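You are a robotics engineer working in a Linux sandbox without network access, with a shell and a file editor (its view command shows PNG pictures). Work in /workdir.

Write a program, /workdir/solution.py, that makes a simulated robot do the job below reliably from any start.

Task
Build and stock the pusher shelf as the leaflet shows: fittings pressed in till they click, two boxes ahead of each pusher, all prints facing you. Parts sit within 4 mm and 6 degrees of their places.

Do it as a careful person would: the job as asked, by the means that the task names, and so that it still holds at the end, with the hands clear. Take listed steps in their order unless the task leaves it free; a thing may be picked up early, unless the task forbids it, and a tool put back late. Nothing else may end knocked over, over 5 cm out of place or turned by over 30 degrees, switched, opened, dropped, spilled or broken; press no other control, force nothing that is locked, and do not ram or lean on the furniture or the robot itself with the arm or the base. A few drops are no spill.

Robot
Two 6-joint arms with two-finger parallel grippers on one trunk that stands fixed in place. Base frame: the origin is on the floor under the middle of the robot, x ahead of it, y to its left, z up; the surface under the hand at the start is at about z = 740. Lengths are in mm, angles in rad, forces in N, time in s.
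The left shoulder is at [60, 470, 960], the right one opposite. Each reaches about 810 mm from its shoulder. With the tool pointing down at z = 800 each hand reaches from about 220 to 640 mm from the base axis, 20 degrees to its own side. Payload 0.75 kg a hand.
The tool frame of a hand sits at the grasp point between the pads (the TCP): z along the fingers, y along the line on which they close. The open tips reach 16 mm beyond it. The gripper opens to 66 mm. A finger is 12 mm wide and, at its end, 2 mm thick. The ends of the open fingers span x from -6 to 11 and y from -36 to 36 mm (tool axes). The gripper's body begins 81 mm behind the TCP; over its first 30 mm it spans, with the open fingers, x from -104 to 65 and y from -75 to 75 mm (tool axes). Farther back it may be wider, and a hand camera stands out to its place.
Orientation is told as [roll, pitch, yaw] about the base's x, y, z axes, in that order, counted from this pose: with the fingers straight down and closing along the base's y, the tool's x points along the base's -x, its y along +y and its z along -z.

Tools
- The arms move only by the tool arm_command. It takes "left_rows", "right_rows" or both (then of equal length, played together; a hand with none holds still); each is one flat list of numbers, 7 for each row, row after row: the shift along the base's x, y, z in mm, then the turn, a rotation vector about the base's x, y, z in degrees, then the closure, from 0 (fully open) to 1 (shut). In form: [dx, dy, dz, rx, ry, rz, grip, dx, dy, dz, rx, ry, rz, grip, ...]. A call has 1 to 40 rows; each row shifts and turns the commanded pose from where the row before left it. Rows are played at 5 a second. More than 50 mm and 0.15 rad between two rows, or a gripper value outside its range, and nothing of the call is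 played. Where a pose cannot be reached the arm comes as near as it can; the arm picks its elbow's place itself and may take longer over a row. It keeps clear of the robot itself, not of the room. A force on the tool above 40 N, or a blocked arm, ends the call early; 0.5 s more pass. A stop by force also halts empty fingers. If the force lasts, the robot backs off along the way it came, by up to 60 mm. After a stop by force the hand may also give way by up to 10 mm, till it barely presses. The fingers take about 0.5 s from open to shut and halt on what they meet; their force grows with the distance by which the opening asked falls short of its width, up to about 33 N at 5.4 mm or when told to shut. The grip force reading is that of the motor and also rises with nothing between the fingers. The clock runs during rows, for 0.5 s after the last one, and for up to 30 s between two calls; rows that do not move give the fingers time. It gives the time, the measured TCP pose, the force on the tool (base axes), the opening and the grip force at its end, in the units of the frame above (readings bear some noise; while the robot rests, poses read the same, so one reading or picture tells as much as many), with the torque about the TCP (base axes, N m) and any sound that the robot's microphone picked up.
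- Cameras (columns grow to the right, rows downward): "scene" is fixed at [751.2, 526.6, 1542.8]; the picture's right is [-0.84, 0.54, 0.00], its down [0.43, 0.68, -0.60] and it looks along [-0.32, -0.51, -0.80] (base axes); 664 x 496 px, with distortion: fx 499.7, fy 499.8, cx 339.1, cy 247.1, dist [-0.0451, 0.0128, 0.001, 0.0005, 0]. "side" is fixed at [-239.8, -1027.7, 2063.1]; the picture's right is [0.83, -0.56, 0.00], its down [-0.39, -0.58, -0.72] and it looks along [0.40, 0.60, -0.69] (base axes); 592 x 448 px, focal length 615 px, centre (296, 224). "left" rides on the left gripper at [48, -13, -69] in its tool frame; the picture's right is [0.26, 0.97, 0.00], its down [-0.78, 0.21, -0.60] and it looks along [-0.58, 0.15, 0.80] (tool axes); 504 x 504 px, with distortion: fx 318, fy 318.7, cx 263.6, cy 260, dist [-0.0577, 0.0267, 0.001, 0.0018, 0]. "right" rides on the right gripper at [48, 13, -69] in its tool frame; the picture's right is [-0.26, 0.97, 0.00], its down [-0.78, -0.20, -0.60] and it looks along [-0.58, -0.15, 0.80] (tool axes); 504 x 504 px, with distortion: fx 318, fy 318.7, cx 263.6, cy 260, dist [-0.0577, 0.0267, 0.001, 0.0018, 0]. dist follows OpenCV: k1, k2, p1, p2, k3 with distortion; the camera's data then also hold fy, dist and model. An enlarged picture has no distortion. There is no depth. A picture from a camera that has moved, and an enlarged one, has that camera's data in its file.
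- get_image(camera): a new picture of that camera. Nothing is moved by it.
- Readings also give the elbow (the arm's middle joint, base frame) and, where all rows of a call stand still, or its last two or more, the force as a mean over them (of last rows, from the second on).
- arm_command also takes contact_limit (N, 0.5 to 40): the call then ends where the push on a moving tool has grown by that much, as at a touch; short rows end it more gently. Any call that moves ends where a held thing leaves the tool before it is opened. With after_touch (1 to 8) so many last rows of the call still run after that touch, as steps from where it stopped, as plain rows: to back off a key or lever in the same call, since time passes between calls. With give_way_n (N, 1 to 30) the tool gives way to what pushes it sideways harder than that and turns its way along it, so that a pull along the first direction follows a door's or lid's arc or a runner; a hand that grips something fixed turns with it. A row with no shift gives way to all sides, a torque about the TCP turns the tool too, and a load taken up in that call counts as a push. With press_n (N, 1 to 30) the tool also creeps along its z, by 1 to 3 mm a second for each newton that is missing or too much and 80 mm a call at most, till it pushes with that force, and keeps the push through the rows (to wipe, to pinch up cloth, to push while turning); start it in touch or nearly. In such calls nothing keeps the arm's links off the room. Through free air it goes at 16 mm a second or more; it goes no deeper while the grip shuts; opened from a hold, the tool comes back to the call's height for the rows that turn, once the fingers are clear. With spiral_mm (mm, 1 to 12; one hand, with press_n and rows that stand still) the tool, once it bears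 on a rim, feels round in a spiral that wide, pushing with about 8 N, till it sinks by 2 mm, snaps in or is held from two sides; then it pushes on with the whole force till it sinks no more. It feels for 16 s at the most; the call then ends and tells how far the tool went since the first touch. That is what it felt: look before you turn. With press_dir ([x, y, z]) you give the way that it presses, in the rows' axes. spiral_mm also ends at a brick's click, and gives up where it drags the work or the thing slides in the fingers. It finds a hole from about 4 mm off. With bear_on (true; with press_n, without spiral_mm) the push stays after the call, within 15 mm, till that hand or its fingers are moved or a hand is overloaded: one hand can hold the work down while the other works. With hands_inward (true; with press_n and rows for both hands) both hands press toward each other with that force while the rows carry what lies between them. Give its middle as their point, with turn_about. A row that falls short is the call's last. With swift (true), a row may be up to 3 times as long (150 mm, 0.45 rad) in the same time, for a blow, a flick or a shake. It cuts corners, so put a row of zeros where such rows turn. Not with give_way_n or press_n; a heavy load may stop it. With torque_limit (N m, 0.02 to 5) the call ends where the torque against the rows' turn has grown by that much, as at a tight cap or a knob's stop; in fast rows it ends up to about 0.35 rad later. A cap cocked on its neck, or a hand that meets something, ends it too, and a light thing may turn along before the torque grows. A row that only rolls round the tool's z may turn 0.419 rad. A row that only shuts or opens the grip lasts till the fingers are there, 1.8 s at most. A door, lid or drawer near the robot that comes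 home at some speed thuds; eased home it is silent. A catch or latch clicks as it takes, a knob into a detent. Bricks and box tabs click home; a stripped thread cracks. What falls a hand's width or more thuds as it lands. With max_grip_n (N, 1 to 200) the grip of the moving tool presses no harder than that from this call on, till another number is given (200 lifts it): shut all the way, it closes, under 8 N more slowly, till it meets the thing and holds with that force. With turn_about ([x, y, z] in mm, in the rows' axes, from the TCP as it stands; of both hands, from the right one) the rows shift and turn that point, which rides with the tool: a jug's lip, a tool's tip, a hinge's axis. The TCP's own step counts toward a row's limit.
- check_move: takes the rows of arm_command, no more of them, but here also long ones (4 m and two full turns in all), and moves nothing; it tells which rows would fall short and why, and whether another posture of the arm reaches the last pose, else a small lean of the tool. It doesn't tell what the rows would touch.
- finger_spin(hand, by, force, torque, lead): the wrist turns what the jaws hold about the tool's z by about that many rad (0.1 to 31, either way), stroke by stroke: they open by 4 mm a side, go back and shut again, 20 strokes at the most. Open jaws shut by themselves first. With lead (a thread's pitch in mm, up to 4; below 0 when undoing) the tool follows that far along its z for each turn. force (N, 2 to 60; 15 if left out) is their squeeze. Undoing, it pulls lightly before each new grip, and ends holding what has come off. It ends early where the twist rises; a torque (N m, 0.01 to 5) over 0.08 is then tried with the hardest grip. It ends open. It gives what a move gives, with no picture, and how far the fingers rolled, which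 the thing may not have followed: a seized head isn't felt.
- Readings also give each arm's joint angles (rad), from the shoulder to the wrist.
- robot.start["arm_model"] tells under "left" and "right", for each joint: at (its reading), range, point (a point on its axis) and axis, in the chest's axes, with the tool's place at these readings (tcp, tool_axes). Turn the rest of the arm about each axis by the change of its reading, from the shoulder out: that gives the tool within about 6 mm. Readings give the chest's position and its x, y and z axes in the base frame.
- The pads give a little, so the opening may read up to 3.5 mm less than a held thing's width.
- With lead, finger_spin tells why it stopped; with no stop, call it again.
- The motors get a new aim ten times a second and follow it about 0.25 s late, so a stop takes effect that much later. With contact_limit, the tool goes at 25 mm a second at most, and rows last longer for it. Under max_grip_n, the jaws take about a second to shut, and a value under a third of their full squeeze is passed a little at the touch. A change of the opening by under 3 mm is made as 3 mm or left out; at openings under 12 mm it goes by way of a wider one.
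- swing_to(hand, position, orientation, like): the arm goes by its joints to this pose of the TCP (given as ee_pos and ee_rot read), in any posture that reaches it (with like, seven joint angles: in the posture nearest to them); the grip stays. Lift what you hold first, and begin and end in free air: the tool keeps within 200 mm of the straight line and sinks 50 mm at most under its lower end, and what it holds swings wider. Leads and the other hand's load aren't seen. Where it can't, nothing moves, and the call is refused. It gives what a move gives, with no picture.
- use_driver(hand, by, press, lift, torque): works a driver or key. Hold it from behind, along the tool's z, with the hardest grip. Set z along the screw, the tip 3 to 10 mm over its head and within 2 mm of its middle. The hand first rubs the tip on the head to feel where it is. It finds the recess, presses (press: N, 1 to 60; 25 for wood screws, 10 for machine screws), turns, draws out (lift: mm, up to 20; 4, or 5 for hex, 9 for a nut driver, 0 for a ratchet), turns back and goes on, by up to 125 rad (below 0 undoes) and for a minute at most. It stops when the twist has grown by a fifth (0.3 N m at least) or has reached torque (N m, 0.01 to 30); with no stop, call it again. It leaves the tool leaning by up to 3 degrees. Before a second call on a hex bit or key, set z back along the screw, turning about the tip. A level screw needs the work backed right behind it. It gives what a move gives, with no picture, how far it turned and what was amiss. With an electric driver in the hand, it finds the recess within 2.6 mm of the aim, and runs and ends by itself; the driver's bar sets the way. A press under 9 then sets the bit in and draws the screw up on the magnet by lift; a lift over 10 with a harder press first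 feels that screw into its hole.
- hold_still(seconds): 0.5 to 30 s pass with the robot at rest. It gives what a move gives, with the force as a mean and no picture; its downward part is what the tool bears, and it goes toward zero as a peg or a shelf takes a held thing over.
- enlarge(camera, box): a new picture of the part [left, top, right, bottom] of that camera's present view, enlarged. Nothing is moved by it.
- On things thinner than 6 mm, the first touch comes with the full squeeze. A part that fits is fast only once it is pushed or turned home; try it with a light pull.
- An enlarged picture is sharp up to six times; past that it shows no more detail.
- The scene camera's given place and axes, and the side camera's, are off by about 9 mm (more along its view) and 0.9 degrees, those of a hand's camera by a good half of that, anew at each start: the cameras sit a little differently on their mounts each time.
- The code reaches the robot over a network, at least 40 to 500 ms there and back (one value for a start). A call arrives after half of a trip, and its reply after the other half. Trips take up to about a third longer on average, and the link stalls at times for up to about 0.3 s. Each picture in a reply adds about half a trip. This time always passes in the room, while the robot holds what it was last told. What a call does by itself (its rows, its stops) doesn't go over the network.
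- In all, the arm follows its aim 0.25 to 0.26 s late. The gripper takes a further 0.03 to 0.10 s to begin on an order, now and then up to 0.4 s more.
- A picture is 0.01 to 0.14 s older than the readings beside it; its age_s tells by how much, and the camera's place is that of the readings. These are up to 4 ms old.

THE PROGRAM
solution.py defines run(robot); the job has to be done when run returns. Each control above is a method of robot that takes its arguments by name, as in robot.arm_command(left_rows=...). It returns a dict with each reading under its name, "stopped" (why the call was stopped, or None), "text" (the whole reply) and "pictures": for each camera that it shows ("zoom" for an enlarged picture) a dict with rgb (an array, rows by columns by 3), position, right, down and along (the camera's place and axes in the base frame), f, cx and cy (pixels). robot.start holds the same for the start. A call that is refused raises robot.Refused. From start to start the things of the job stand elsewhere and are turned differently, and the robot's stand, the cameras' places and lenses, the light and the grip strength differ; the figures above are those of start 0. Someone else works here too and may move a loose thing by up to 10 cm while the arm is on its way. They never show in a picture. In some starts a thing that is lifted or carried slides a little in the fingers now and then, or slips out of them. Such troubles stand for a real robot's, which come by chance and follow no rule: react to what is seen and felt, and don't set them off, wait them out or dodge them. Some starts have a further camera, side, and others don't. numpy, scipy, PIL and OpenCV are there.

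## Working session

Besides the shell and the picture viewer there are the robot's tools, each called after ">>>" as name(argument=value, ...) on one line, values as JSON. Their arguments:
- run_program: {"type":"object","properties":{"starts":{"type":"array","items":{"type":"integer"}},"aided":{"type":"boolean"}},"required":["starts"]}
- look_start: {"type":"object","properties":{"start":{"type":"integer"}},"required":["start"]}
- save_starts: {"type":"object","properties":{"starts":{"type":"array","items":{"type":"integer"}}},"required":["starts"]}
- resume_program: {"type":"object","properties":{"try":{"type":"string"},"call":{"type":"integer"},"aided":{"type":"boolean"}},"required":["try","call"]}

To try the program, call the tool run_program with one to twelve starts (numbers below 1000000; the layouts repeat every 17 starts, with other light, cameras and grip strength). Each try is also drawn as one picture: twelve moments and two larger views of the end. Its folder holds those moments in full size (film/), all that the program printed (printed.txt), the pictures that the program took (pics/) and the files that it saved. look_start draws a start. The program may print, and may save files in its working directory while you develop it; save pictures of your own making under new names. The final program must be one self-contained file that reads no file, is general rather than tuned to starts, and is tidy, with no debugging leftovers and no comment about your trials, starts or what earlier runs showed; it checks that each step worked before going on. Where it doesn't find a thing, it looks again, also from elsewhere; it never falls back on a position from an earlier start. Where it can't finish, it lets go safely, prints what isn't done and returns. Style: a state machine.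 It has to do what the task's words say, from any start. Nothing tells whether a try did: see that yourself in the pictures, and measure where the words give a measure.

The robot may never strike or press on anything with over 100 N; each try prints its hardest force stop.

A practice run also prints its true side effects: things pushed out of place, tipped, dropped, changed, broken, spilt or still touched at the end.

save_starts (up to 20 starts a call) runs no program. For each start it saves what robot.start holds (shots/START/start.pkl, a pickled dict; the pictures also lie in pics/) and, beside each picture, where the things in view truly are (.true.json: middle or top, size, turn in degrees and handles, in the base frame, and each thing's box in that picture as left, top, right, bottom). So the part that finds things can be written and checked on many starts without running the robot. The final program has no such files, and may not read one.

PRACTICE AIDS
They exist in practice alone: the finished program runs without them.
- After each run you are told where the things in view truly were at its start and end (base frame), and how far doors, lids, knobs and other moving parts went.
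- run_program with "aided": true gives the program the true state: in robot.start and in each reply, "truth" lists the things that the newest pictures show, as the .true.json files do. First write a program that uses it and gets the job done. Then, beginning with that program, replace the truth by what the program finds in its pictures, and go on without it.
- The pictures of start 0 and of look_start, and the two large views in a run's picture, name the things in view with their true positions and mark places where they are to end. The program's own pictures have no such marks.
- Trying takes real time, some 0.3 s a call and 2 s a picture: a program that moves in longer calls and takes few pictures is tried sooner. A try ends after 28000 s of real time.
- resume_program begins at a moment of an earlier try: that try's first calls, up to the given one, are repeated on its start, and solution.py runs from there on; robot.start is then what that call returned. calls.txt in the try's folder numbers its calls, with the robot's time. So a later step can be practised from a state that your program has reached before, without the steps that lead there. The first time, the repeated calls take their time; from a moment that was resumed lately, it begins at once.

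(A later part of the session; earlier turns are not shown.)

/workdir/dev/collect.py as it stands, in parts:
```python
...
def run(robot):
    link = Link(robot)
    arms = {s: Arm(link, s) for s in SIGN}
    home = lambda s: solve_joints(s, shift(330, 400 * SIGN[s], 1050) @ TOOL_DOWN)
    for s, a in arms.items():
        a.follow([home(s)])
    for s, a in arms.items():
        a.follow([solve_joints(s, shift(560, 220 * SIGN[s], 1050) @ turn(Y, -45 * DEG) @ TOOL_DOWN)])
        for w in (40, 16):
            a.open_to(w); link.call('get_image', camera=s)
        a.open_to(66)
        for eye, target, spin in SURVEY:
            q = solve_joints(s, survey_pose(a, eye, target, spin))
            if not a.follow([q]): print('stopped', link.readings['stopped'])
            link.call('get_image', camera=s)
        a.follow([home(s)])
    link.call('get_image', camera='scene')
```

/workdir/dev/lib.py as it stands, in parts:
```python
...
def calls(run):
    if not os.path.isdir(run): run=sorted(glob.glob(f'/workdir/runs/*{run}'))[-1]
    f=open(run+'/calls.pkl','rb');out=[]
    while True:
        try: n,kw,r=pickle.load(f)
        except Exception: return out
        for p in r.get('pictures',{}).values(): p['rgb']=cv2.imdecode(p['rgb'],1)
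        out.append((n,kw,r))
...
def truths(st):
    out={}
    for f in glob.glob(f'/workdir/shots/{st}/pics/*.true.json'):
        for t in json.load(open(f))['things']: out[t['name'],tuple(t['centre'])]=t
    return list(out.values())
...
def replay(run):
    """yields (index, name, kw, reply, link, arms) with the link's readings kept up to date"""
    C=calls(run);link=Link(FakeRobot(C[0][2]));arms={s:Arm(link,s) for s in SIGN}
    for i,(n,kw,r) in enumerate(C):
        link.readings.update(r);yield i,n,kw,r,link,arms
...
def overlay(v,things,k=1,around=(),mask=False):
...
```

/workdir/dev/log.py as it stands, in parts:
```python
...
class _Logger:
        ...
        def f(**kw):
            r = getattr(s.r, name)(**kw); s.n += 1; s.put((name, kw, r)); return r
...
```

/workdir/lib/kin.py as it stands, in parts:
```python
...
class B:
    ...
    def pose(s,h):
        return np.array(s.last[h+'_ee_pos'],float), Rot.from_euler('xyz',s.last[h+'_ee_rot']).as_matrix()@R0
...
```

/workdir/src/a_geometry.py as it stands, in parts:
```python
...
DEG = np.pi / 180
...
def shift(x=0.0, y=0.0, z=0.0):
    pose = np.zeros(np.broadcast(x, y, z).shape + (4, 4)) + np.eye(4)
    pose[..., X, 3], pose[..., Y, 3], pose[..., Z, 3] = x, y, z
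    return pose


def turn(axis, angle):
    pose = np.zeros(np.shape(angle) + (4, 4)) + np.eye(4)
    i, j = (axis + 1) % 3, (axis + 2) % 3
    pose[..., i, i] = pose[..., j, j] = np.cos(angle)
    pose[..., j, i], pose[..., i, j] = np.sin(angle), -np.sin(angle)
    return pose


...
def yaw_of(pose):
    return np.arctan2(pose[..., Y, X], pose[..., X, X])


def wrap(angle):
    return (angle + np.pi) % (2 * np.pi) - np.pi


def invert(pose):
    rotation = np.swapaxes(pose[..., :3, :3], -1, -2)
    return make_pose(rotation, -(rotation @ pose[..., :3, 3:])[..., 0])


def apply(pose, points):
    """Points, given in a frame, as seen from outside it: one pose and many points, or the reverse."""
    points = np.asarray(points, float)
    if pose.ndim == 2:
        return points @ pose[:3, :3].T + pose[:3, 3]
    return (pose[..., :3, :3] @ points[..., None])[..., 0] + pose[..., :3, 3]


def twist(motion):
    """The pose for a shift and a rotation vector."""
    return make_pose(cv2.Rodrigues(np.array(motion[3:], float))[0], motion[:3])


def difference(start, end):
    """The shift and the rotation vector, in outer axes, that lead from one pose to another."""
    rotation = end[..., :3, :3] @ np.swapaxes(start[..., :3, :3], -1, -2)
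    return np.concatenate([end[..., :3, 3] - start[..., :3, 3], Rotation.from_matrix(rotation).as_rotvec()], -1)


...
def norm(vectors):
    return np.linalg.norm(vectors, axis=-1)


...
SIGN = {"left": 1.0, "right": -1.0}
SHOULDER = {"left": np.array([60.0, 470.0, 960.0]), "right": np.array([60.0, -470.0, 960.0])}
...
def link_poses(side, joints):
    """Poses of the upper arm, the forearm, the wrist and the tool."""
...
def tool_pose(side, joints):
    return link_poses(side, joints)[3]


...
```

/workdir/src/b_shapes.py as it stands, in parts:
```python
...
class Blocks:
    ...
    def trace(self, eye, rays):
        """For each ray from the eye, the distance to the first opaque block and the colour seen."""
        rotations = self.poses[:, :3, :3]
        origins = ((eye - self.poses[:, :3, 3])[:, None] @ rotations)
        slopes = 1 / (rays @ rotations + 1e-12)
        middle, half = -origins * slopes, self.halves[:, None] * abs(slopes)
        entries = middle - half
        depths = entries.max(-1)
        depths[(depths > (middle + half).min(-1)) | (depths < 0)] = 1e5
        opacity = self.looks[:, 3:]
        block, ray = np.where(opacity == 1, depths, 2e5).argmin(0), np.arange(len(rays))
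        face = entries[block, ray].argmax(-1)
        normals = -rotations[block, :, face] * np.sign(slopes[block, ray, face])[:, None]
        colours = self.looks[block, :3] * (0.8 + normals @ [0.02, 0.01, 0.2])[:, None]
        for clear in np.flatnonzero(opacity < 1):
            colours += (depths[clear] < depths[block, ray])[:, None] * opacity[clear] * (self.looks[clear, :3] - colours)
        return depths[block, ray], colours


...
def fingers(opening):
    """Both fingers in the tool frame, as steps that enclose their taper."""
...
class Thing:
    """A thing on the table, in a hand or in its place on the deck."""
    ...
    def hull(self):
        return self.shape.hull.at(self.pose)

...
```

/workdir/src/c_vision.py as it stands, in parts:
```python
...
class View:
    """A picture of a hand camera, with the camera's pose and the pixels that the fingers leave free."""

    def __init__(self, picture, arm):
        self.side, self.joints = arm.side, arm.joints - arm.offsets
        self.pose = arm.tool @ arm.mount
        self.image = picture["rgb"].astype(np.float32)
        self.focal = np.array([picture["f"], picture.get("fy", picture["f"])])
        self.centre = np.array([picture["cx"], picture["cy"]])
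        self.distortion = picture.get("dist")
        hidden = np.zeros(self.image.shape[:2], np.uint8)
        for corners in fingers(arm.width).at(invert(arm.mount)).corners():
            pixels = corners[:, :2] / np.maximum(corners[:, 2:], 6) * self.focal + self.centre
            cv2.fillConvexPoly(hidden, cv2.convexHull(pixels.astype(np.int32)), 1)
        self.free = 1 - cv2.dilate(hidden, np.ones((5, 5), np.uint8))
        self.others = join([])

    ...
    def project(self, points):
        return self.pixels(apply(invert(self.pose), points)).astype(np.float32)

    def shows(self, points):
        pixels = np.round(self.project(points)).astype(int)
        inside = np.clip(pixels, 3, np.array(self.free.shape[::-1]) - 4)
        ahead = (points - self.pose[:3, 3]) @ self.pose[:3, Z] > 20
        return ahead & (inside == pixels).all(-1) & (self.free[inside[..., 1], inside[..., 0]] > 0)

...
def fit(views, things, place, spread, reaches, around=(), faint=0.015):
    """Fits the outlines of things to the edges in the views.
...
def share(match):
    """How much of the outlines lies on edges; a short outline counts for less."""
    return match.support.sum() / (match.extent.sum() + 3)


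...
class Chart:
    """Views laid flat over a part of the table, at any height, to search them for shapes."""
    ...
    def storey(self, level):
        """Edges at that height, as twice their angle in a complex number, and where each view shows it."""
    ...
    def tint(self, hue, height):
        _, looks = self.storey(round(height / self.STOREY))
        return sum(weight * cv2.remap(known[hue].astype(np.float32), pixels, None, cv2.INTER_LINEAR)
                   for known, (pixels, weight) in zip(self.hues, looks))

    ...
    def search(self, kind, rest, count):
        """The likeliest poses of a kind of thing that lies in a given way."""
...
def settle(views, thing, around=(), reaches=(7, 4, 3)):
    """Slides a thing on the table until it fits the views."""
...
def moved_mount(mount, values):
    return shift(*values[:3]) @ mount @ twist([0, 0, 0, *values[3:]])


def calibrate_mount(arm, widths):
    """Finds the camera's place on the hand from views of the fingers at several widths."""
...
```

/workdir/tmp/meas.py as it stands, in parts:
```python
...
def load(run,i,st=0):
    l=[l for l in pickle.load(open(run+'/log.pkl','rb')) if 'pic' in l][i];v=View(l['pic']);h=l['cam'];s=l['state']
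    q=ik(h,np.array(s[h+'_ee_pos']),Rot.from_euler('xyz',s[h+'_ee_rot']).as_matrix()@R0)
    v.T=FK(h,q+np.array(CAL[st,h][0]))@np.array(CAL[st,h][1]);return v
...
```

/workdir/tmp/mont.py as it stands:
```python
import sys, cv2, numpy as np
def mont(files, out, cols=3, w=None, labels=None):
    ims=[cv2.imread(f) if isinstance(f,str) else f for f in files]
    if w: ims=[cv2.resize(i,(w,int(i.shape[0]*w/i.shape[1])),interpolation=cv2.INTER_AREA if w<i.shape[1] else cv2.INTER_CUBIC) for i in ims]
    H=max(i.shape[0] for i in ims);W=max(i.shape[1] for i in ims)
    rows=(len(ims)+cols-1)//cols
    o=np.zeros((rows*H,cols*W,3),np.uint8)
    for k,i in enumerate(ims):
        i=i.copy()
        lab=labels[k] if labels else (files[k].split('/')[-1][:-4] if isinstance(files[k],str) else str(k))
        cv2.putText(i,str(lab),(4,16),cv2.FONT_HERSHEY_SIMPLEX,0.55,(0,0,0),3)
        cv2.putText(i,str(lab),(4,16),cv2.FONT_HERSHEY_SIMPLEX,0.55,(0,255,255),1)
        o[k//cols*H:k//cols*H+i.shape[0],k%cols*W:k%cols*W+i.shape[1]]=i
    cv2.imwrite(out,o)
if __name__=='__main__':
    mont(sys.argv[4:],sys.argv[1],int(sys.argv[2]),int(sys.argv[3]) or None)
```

View /workdir/tmp/a.png

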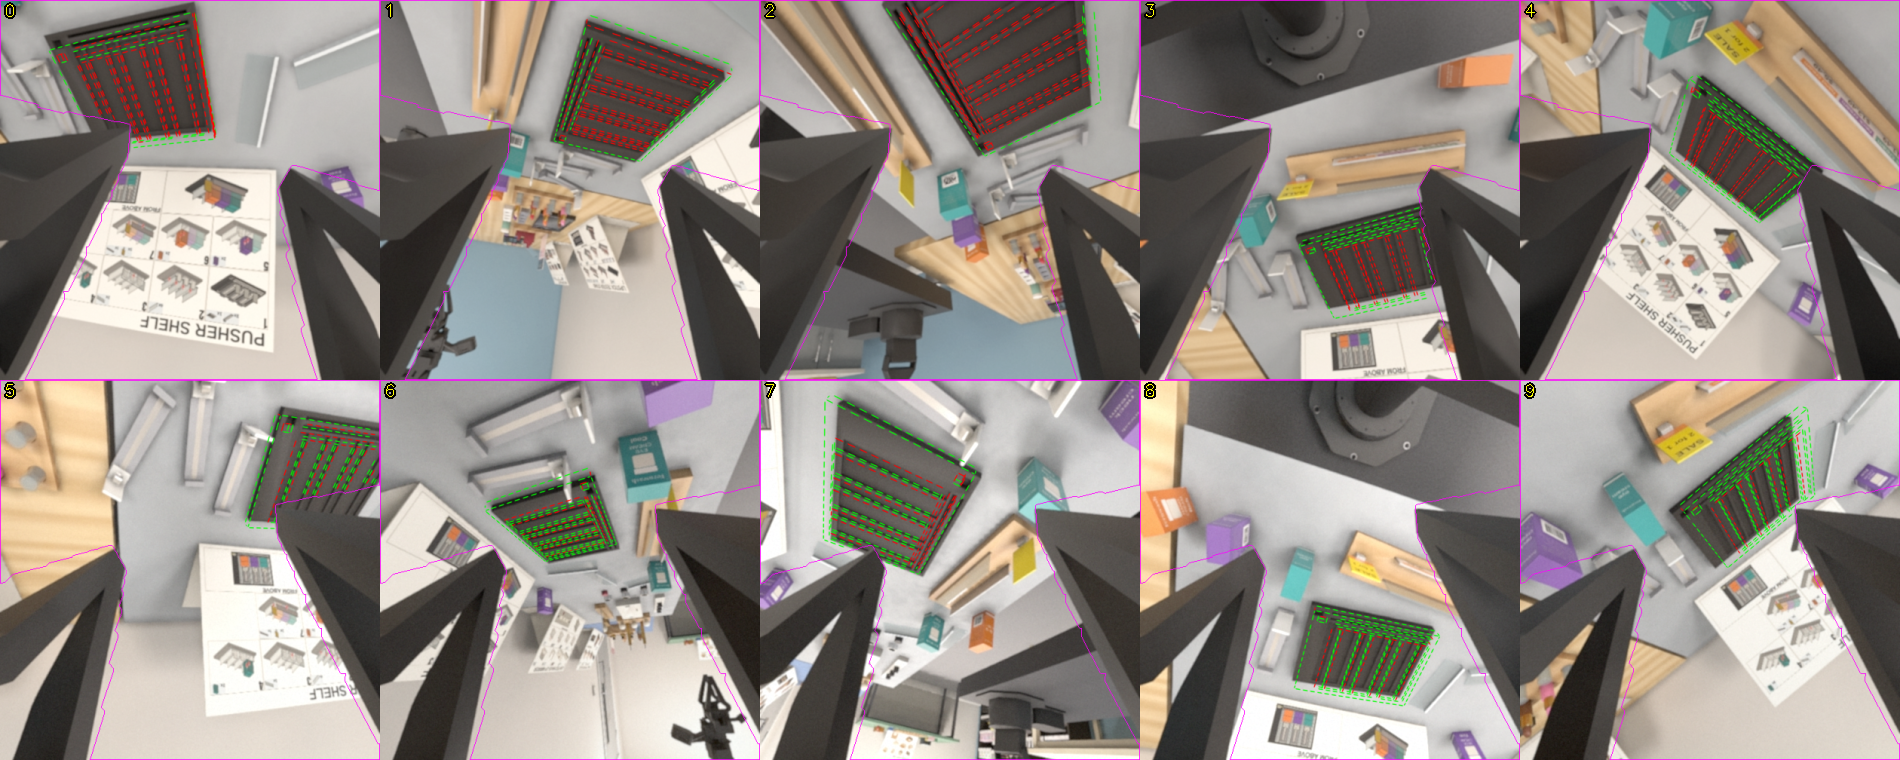

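```bash
cd /workdir
python3 - <<'EOF'
s=open('src/c_vision.py').read()
s=s.replace('''        for corners in fingers(arm.width).at(invert(arm.mount)).corners():
            pixels''','''        for side, hull in itertools.product((1, -1), self.FINGER_HULLS):
            corners = apply(invert(arm.mount), (np.array(hull) + [0, arm.width / 2, 0]) * [1, side, 1])
            pixels''')
s=s.replace('''
    def __init__(self, picture, arm):''','''
    FINGER_HULLS = ([(x, y, 17) for x in (-2, 8.5) for y in (0, 2)] + [(x, y, -32) for x in (-19, 18) for y in (3.5, 23)],
                    [(x, y, z) for x, z in ((18, -30), (-19, -32), (25, -38), (27, -48), (-22, -50)) for y in (4, 25)])

    def __init__(self, picture, arm):''',1)
s+='''

def calibrate_joints(arms, views, deck):
    """Finds the joints' offsets, the deck and what is left of the cameras' error from views of the deck."""
    mounts, start = {side: arm.mount for side, arm in arms.items()}, deck.pose
    spread = [25, 25, 0.08] + ([0.03] * 6 + [0.7] * 3 + [0.005] * 3) * len(arms) + ([0.4] * 3 + [0.0015] * 3) * len(views)

    def place(values):
        deck.pose = start @ shift(*values[:2]) @ turn(Z, values[2])
        errors = iter(values[3:].reshape(-1, 6))
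        for side, arm in arms.items():
            arm.offsets, arm.mount = next(errors), moved_mount(mounts[side], next(errors))
        tools = {side: iter(tool_pose(side, np.array([view.joints for view in views if view.side == side]) + arm.offsets))
                 for side, arm in arms.items()}
        for view in views:
            view.pose = next(tools[view.side]) @ arms[view.side].mount @ twist(next(errors))

    return place, spread
'''
open('src/c_vision.py','w').write(s)
EOF
cat > dev/t2.py <<'EOF'
exec(open('/workdir/dev/lib.py').read())
OUT={}
for st in range(9):
    W={s:{} for s in SIGN};V=[]
    for i,n,kw,r,link,arms in replay(f'039_start{st}'):
        if n!='get_image' or kw['camera'] not in SIGN: continue
        a=arms[kw['camera']];v=View(r['pictures'][a.side],a)
        if len(W[a.side])<2:
            W[a.side][v]=a.width
            if len(W[a.side])==2: calibrate_mount(a,W[a.side])
        else: V.append(v)
    D=[t for t in map(true_thing,truths(st)) if t.kind=='deck'][0]
    t0=time.time();CV=V[2:7]+V[9:]
    P=np.array([p for v in CV for p in Chart([v],(330,-300),(800,320)).search('slab',np.eye(4),1)])
    d=norm(P[:,None,:2,3]-P[:,:2,3])+100*abs(np.sin(yaw_of(P)[:,None]-yaw_of(P)))
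    slab=Thing('slab',P[d.sum(1).argmin()]);t1=time.time()
    place,spread=calibrate_joints(arms,CV,slab)
    m=fit(CV,[slab],place,spread,(60,45,30,20,12,8,5,3),faint=0.05)
    print(st,'%.1f %.1f'%(t1-t0,time.time()-t1),(slab.pose-D.pose)[:2,3],(wrap(2*(yaw_of(slab.pose)-yaw_of(D.pose)))/2/DEG).round(1),(m.support/(m.extent+1)).ravel(),arms['left'].offsets/DEG,arms['right'].offsets/DEG)
    sc=[]
    for flip in(0,np.pi):
        deck=Thing('deck',slab.pose@turn(Z,flip));sc.append(share(settle(CV,deck,reaches=(3,3))))
    print('   flip',np.round(sc,2),abs(wrap(yaw_of(slab.pose)-yaw_of(D.pose)))>1)
    if sc[0]>sc[1]: deck.pose=slab.pose
    for v in V:
        if v not in CV: v.pose=tool_pose(v.side,v.joints+arms[v.side].offsets)@arms[v.side].mount
    OUT[st]=([(v.__dict__|{'image':v.image.astype(np.uint8)}) for v in V],deck.pose)
    if st==7: mont([overlay(v,[deck],mask=True) for v in CV],'/workdir/tmp/a.png',5,380)
pickle.dump(OUT,open('/workdir/tmp/survey.pkl','wb'))
EOF
python3 dev/t2.py
```

```text
0 3.2 0.5 [ 5.52 -1.77] -0.0 [0.79 0.63 0.79 0.7  0.74 0.88 0.71 0.88 0.78 0.76] [-0.05 -0.32 -0.1  -0.52 -0.65 -0.3 ] [-0.87 -0.66  0.51  0.81 -0.49 -3.21]
   flip [0.36 0.76] True
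1 3.1 0.5 [ 9.57 -0.04] 0.4 [0.85 0.92 0.83 0.74 0.73 0.73 0.77 0.59 0.74 0.66] [-1.35 -0.57 -0.03  2.53 -0.5   1.77] [-0.51 -0.08 -0.42  0.46 -0.64 -0.83]
   flip [0.7  0.33] False
2 3.1 0.5 [ 0.96 -1.95] 0.3 [0.7  0.73 0.74 0.72 0.71 0.77 0.73 0.87 0.75 0.73] [-1.06 -0.62  0.45  1.42  1.19 -0.85] [-0.86 -0.71  0.46  1.1   0.95  1.41]
   flip [0.73 0.35] False
3 3.1 0.5 [7.75 3.74] -1.0 [0.76 0.65 0.78 0.72 0.7  0.72 0.66 0.74 0.83 0.81] [ 0.37 -3.87  3.73  0.48 -5.54 -0.49] [-0.29 -0.45  0.48  0.11 -1.14 -1.23]
   flip [0.71 0.36] False
4 3.1 0.5 [11.35  5.26] 0.3 [0.61 0.56 0.81 0.69 0.7  0.84 0.75 0.77 0.78 0.76] [-1.67 -0.54 -0.05  1.93 -0.27  1.81] [-0.9  -0.86  0.65  3.2  -2.25  1.73]
   flip [0.37 0.69] True
5 3.2 0.5 [16.01  6.26] 0.2 [0.48 0.6  0.73 0.75 0.7  0.53 0.54 0.66 0.65 0.64] [-0.59 -1.73  1.23 -1.28 -1.51  1.62] [ 0.31 -1.35  0.45 -1.38 -1.99 -0.62]
   flip [0.5  0.29] False
6 3.2 0.5 [ 8.91 14.24] 1.7 [0.84 0.8  0.88 0.79 0.72 0.59 0.49 0.73 0.63 0.61] [-1.59 -0.46  0.59 -1.4   1.84  2.09] [ 0.97 -1.33 -0.6   0.73 -1.4  -3.72]
   flip [0.35 0.63] True
7 3.3 0.5 [10.18 -0.03] -0.2 [0.79 0.81 0.82 0.78 0.8  0.75 0.57 0.73 0.68 0.64] [-1.46 -0.82  0.47  2.82 -1.36 -0.3 ] [-1.8  -1.22  1.16  2.32 -1.28 -1.38]
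   flip [0.37 0.7 ] True
8 3.3 0.6 [6.12 3.33] -0.3 [0.55 0.68 0.73 0.73 0.73 0.74 0.73 0.76 0.74 0.7 ] [-0.3  -2.13  1.88 -1.56 -0.14 -3.33] [-0.12 -0.04 -0.71  0.11  0.57 -4.19]
   flip [0.35 0.66] True
```

View /workdir/tmp/a.png

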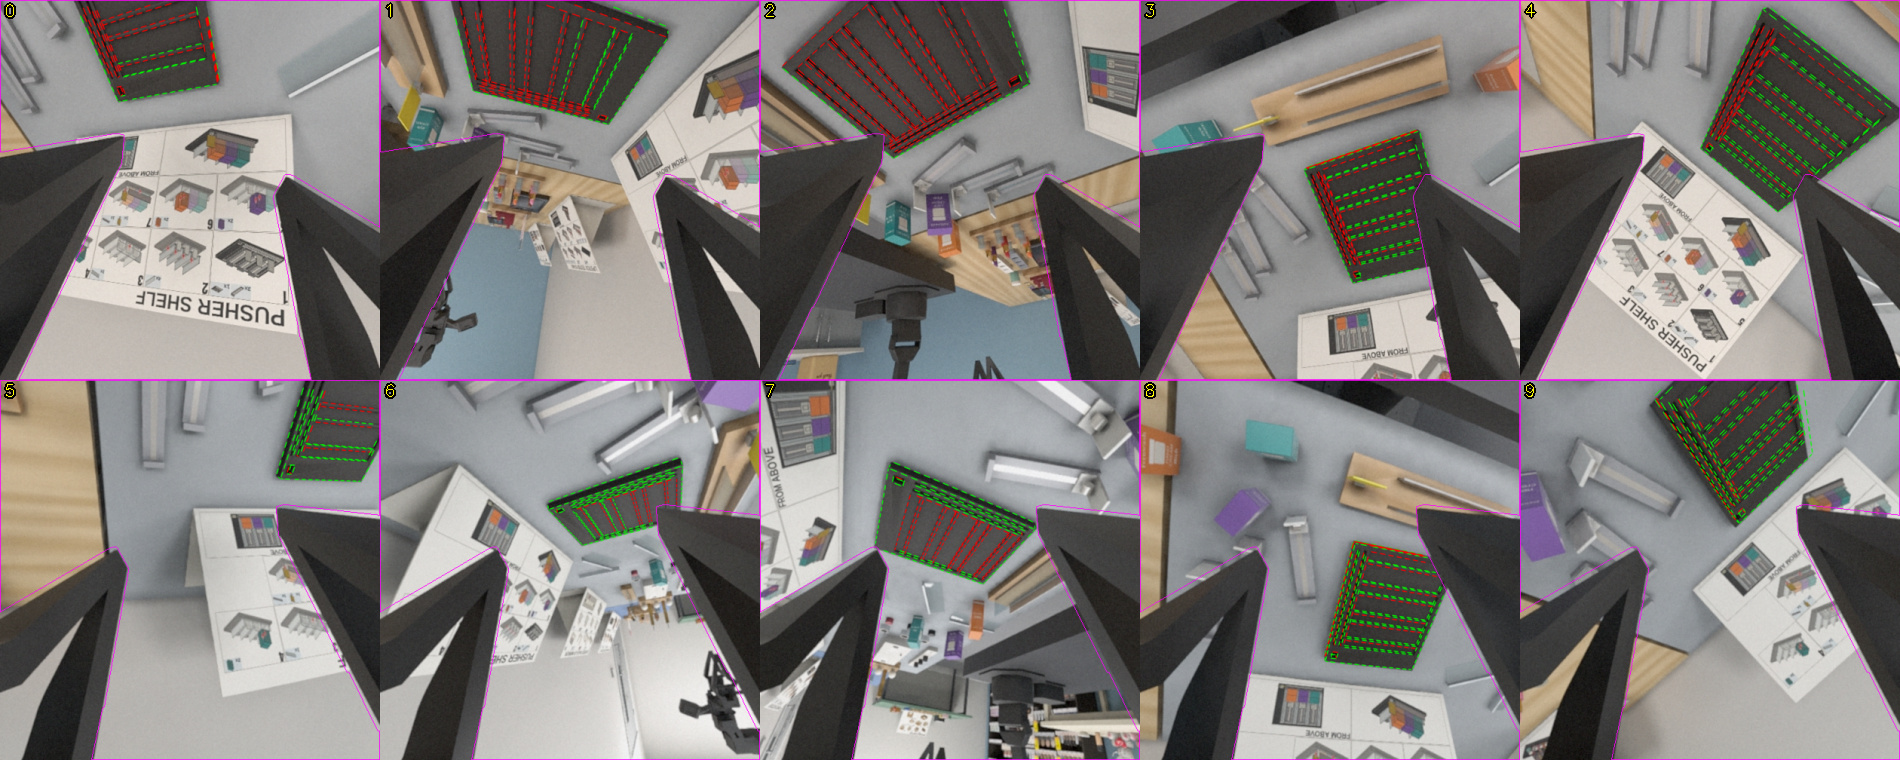

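```bash
cd /workdir
cat >> src/c_vision.py <<'EOF'


def best_views(views, thing, count=4):
    """The views that show most of a thing, from nearest."""
    corners = thing.hull.corners().reshape(-1, 3)
    merit = np.array([view.shows(corners).mean() ** 2 / norm(corners.mean(0) - view.pose[:3, 3]) for view in views])
    return [views[i] for i in np.argsort(-merit)[:count] if merit[i] > 0]


def candidates(chart, kind, rests, count, around=()):
    """Fitted guesses at where things of a kind lie, each with its merit."""
    found = []
    for rest in rests:
        for pose in chart.search(kind, rest, count):
            middle = shift(*(pose @ invert(rest))[:3, 3])
            for flip in (0,) if kind in (*BOX_LOOKS, "stand") else (0, np.pi):
                thing = Thing(kind, middle @ turn(Z, flip) @ invert(middle) @ pose)
                found.append((share(settle(best_views(chart.views, thing), thing, around)), thing))
    return found
EOF
cat >> dev/lib.py <<'EOF'
def load_survey():
    O=pickle.load(open('/workdir/tmp/survey.pkl','rb'));R={}
    for st,(V,D) in O.items():
        L=[]
        for d in V:
            v=View.__new__(View);v.__dict__.update(d);v.image=v.image.astype(np.float32);L.append(v)
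        R[st]=(L,D)
    return R
def centre(t): return t.hull.corners().mean((0,1))
def err(t,T):
    c=[u for u in T if u.kind==t.kind]
    if not c: return None
    u=min(c,key=lambda u:norm(centre(u)-centre(t)));d=difference(u.pose,t.pose);a=norm(d[3:])
    if t.kind in BOX_LOOKS or t.kind in('divider','fence'): a=min(a,norm(difference(u.pose@turn(Z,np.pi),t.pose)[3:]))
    return centre(t)-centre(u),a/DEG
EOF
cat > dev/t3.py <<'EOF'
exec(open('/workdir/dev/lib.py').read())
S=load_survey()
for st in eval(sys.argv[1]):
    V,D=S[st];T=list(map(true_thing,truths(st)));t0=time.time()
    chart=Chart(V,(190,-520),(850,580));deck=Thing('deck',D)
    for kind,n,cnt in (('stand',1,2),('teal',1,3),('purple',1,3),('orange',1,4),('track',1,8),('divider',2,8)):
        F=sorted(candidates(chart,kind,SHAPES[kind].rests[:n],cnt,[deck]),key=lambda f:-f[0]);o=[]
        for s,t in F[:9]:
            e=err(t,T);o.append('%.2f%s'%(s,'' if e is None else '*' if norm(e[0])<22 and e[1]<8 else 'o' if norm(e[0])<40 else '-'))
        print(st,kind,'%.1f'%(time.time()-t0),*o)
EOF
python3 dev/t3.py "range(4)"
```

```text
0 stand 2.8 0.61 0.13
0 teal 4.2 0.66* 0.58* 0.25o
0 purple 4.8 0.60* 0.47* 0.20o
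0 orange 5.4 0.56* 0.54* 0.14- 0.09-
0 track 7.1 0.29- 0.25- 0.19- 0.18- 0.18- 0.18- 0.17- 0.16- 0.16-
0 divider 11.5 0.60* 0.48* 0.48* 0.36- 0.35- 0.34- 0.34- 0.34- 0.34-
1 stand 2.4 0.50 0.30
1 teal 3.7 0.68* 0.50* 0.20o
1 purple 4.3 0.59* 0.33* 0.21-
1 orange 4.8 0.58* 0.42* 0.14- 0.11-
1 track 6.5 0.31- 0.28- 0.23- 0.20- 0.20- 0.19- 0.19- 0.19- 0.19-
1 divider 10.8 0.62* 0.62* 0.55o 0.45- 0.39- 0.39- 0.39- 0.39- 0.35-
2 stand 2.4 0.52 0.34
2 teal 3.7 0.58* 0.57* 0.20o
2 purple 4.2 0.61* 0.37* 0.23-
2 orange 4.7 0.55* 0.52* 0.14o 0.13o
2 track 6.3 0.28- 0.27- 0.27- 0.25- 0.24- 0.24- 0.21- 0.20- 0.19-
2 divider 10.4 0.65* 0.65* 0.63* 0.63* 0.59* 0.59* 0.54* 0.46o 0.44-
3 stand 2.3 0.60 0.48
3 teal 3.6 0.48* 0.41* 0.32*
3 purple 4.1 0.42* 0.17* 0.17o
3 orange 4.7 0.40* 0.37* 0.20- 0.09-
3 track 6.2 0.45* 0.35o 0.27- 0.27- 0.27- 0.26- 0.18- 0.16- 0.16-
3 divider 10.4 0.47* 0.45* 0.45* 0.44o 0.38o 0.38o 0.38* 0.37o 0.37o
```

```bash
cd /workdir
cat > dev/t4.py <<'EOF'
exec(open('/workdir/dev/lib.py').read())
S=load_survey();ims=[]
for st in (0,1):
    V,D=S[st];chart=Chart(V,(190,-520),(850,580))
    e=chart.storey(2)[0];hsv=np.dstack([(np.angle(e)%(2*np.pi))/np.pi*90,np.full(e.shape,255),np.clip(abs(e)*400,0,255)]).astype(np.uint8)
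    im=cv2.cvtColor(hsv,cv2.COLOR_HSV2BGR)
    t=np.dstack([chart.tint('pale',9)*255]*3).astype(np.uint8)
    for P in chart.search('track',np.eye(4),8):
        c=apply(P,[[-15,-70,0],[15,-70,0],[15,70,0],[-15,70,0]]);cv2.polylines(t,[((c[:,:2]-[190,-520])/2.5).astype(np.int32)],True,(0,0,255))
    ims+=[np.ascontiguousarray(i.transpose(1,0,2)[::-1,::-1]) for i in (im,t)]
mont(ims,'/workdir/tmp/a.png',2,800)
EOF
python3 dev/t4.py
```

```text
(no output)
```

View /workdir/tmp/a.png

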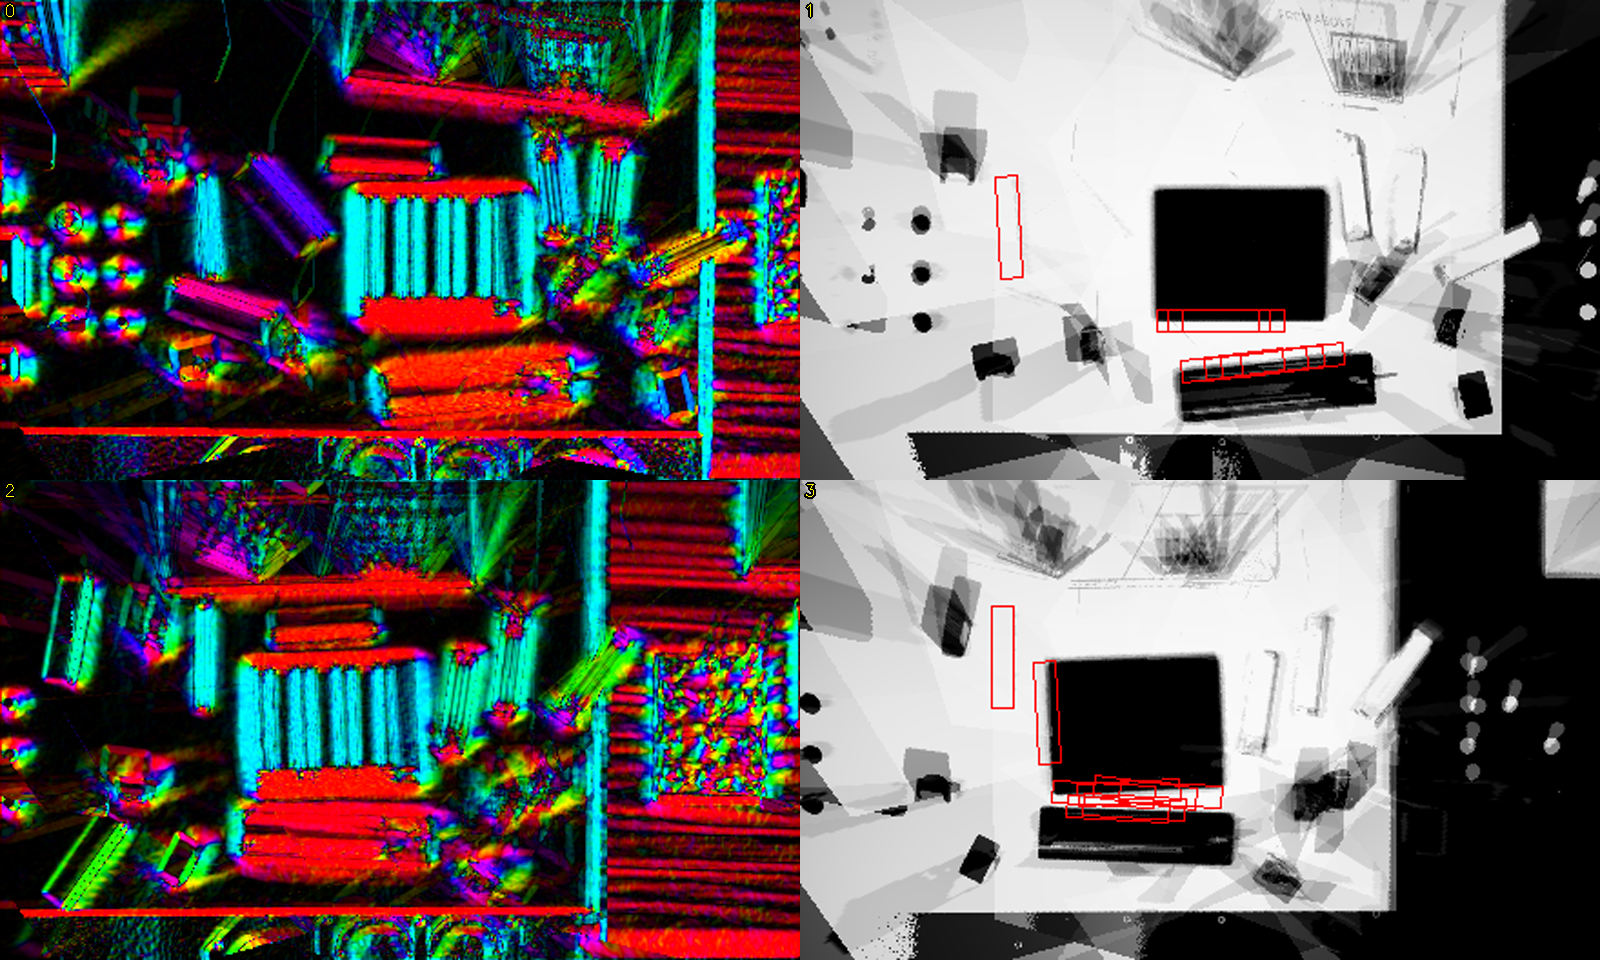

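```bash
cd /workdir
cat > dev/t4.py <<'EOF'
exec(open('/workdir/dev/lib.py').read())
S=load_survey();ims=[]
def crop(v,t,around=(),k=3,size=300):
    im=overlay(v,[t],k,around);p=v.project(t.hull.corners().reshape(-1,3));c=(p.min(0)+p.max(0))/2*k;r=(p.max(0)-p.min(0)).max()/2*k+12
    return cv2.resize(cv2.getRectSubPix(im,(int(2*r),int(2*r)),tuple(map(float,c))),(size,size),interpolation=cv2.INTER_AREA)
for st in (0,):
    V,D=S[st];T=list(map(true_thing,truths(st)));D0=[t for t in T if t.kind=='deck'][0].pose
    for t in T: t.pose=D@invert(D0)@t.pose
    for t in [t for t in T if t.kind=='track'][:2]+[t for t in T if t.kind=='divider'][2:]:
        B=best_views(V,t);m=settle(B,t,[u for u in T if u is not t]);print(t.kind,m.values,(m.support/m.extent).ravel())
        ims+=[crop(v,t,[u for u in T if u is not t],size=330) for v in B[:3]]
mont(ims,'/workdir/tmp/a.png',6)
EOF
python3 dev/t4.py
```

```text
track [-0.18 -1.93 -0.01] [0.63 0.69 0.28 0.33]
track [-1.32 -3.43  0.01] [0.59 0.6  0.54 0.27]
divider [ 1.72  2.51 -0.02] [0.28 0.68 0.63 0.91]
divider [ 0.16  3.26 -0.01] [0.48 0.26 0.67 0.58]
```

View /workdir/tmp/a.png

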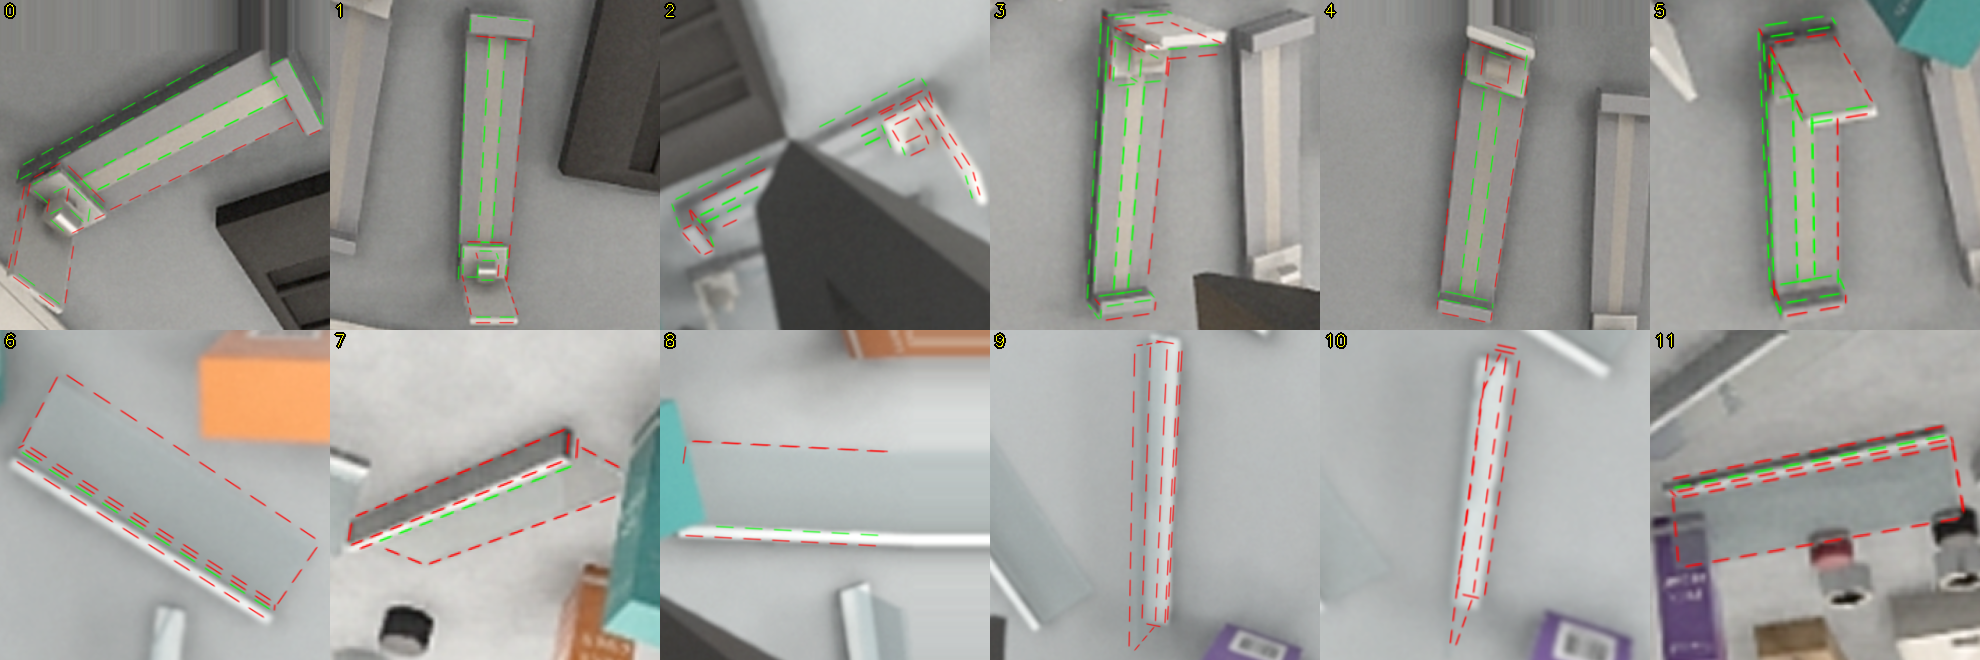

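```bash
cd /workdir
sed -i 's/(0.8 + normals @ \[0.02, 0.01, 0.2\])/(0.72 + normals @ [0.02, 0.01, 0.28])/' src/b_shapes.py
cat > dev/t5.py <<'EOF'
exec(open('/workdir/dev/lib.py').read())
S=load_survey();OUT={}
for st in range(9):
    W={s:{} for s in SIGN};M={}
    for i,n,kw,r,link,arms in replay(f'039_start{st}'):
        if n!='get_image' or kw['camera'] not in SIGN: continue
        a=arms[kw['camera']]
        if len(W[a.side])<2:
            W[a.side][View(r['pictures'][a.side],a)]=a.width
            if len(W[a.side])==2: calibrate_mount(a,W[a.side]);M[a.side]=a.mount
    V,D=S[st];T=list(map(true_thing,truths(st)));D0=[t for t in T if t.kind=='deck'][0].pose
    T=[t for t in T if t.kind not in('fence','strip')];o=[]
    for v in V:
        P=D0@invert(D)@v.pose
        def place(x): v.pose=P@twist(x)
        fit([v],T,place,[6]*3+[.02]*3,(12,8,5,3,3));P=v.pose
        m=fit([v],T,place,[20]*3+[.06]*3,(3,))
        o.append((v.side,v.joints,v.pose,m.information,share(m)))
    print(st,np.round([x[-1] for x in o],2));OUT[st]=(o,M)
pickle.dump(OUT,open('/workdir/tmp/truecam.pkl','wb'))
EOF
python3 dev/t5.py
cat > dev/t6.py <<'EOF'
exec(open('/workdir/dev/lib.py').read())
from scipy.optimize import least_squares
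O=pickle.load(open('/workdir/tmp/truecam.pkl','rb'))
def grav(side,q):
    def U(q):
        u,f,w,t=link_poses(side,q);return 9.81e-3*(0.9*apply(u,[0,0,200])[...,2]+0.9*apply(f,[0,0,170])[...,2]+0.9*apply(w,[0,0,90])[...,2])
    return np.stack([(U(q+1e-4*e)-U(q))/1e-4 for e in np.eye(6)],-1)
def fkx(side,q,L):
    q=q.T;m=-SIGN[side]
    return shift(*(SHOULDER[side]+L[3:6]))@turn(X,L[6])@turn(Y,L[7])@turn(Z,m*q[0])@turn(Y,q[1])@shift(59.55,0,300+L[0])@turn(Y,q[2])@shift(z=300+L[1])@turn(Z,m*q[3])@turn(Y,q[4])@turn(Z,m*q[5])@shift(z=199.7+L[2])
for model in ('off','g','len','base','tilt','gain'):
    tot=[];P=[]
    for st,(o,M) in O.items():
        for side in SIGN:
            R=[x for x in o if x[0]==side and x[4]>.4];Q=np.array([x[1] for x in R]);C=np.array([x[2] for x in R]);G=grav(side,Q)
            Ls=np.array([np.linalg.cholesky(np.linalg.inv(np.linalg.inv(x[3])*2+np.diag([.3]*3+[.001]*3)**2)).T for x in R])
            sd=np.r_[[.03]*6,[1.5]*3,[.006]*3,np.array([0,.003,.005,.02,.02,0])*('g' ==model),np.array([3,3,3])*('len' in model),np.array([5,5,5])*('base' in model),np.array([.02]*2)*('tilt' in model),np.array([.02]*6)*('gain' in model)]
            def res(z):
                x=z*sd;T=fkx(side,Q+x[:6]-x[12:18]*G+x[26:]*(Q-Q.mean(0)),x[18:26])@moved_mount(M[side],x[6:12])
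                e=difference(np.eye(4),invert(C)@T);return np.r_[(Ls@e[...,None]).ravel(),z]
            r=least_squares(res,np.zeros(len(sd)),loss='soft_l1',f_scale=2,method='trf',max_nfev=12);tot.append(r.cost);P.append(r.x*sd)
    P=np.array(P);k=np.r_[[57]*6,[1]*3,[57]*3,[1e3]*6,[1]*6,57,57,[100]*6];u=sd>0
    print(model,np.median(tot).round(1),'\n  mean',(P.mean(0)*k)[u],'\n  sd  ',(P.std(0)*k)[u])
EOF
python3 dev/t6.py
```

```text
0 [0.62 0.66 0.69 0.64 0.68 0.59 0.61 0.67 0.73 0.8  0.77 0.81 0.77 0.74]
1 [0.62 0.74 0.56 0.64 0.65 0.64 0.6  0.7  0.72 0.73 0.71 0.73 0.7  0.7 ]
2 [0.67 0.69 0.71 0.68 0.68 0.73 0.71 0.64 0.71 0.72 0.77 0.77 0.77 0.72]
3 [0.62 0.69 0.65 0.62 0.6  0.66 0.67 0.61 0.7  0.73 0.7  0.72 0.75 0.75]
4 [0.66 0.67 0.65 0.66 0.71 0.66 0.69 0.65 0.77 0.78 0.8  0.82 0.72 0.72]
5 [0.63 0.57 0.47 0.63 0.66 0.58 0.55 0.59 0.67 0.69 0.66 0.66 0.6  0.61]
6 [0.73 0.74 0.75 0.72 0.73 0.7  0.68 0.7  0.48 0.66 0.74 0.81 0.75 0.74]
7 [0.6  0.69 0.55 0.61 0.69 0.66 0.74 0.63 0.76 0.7  0.65 0.67 0.67 0.7 ]
8 [0.67 0.7  0.66 0.63 0.68 0.73 0.67 0.69 0.68 0.72 0.7  0.73 0.77 0.73]
off 68.2 
  mean [-0.21 -0.39  0.27  0.7  -0.54 -0.17  1.55  0.22 -2.48 -0.13  0.1   0.03] 
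  sd   [0.59 0.55 0.65 1.48 1.6  1.98 2.08 0.63 0.84 0.34 0.15 0.14]
g 65.0 
  mean [-0.21 -0.48  0.64  0.69 -0.57 -0.19  1.52  0.2  -2.54 -0.12  0.09  0.03  0.15 -1.27 -3.05 -1.66] 
  sd   [0.59 1.01 1.13 1.52 1.6  1.98 2.02 0.73 0.97 0.35 0.14 0.13 0.89 2.59 6.4  7.17]
len 58.0 
  mean [-0.21 -0.23  0.16  0.71 -0.57 -0.18  1.46  0.07 -0.49 -0.13  0.07  0.02  0.61 -1.03 -2.09] 
  sd   [0.59 0.3  0.36 1.5  1.53 1.98 1.67 0.67 0.23 0.33 0.13 0.13 1.76 2.41 1.06]
base 41.1 
  mean [-0.27 -0.16  0.13  0.72 -0.62 -0.25  1.02  0.11 -1.57 -0.12  0.07  0.02 -1.74 -0.23  1.64] 
  sd   [0.52 0.34 0.5  1.51 1.47 2.02 0.58 0.62 0.96 0.32 0.13 0.13 5.62 1.85 2.  ]
tilt 62.5 
  mean [-0.2  -0.18  0.29  0.7  -0.56 -0.15  1.6   0.27 -2.42 -0.11  0.09  0.02 -0.06 -0.25] 
  sd   [0.57 0.9  0.6  1.45 1.53 1.98 2.04 0.65 0.86 0.35 0.15 0.13 0.29 0.46]
gain 50.1 
  mean [-0.25 -0.47  0.34  0.71 -0.51 -0.19  1.2   0.1  -2.13 -0.09  0.1   0.04  0.33  0.38  0.22  0.38  0.12  0.09] 
  sd   [0.57 0.88 0.97 1.5  1.62 1.98 1.61 0.88 1.49 0.36 0.14 0.14 0.53 0.5  0.65 0.48 0.51 0.14]
```

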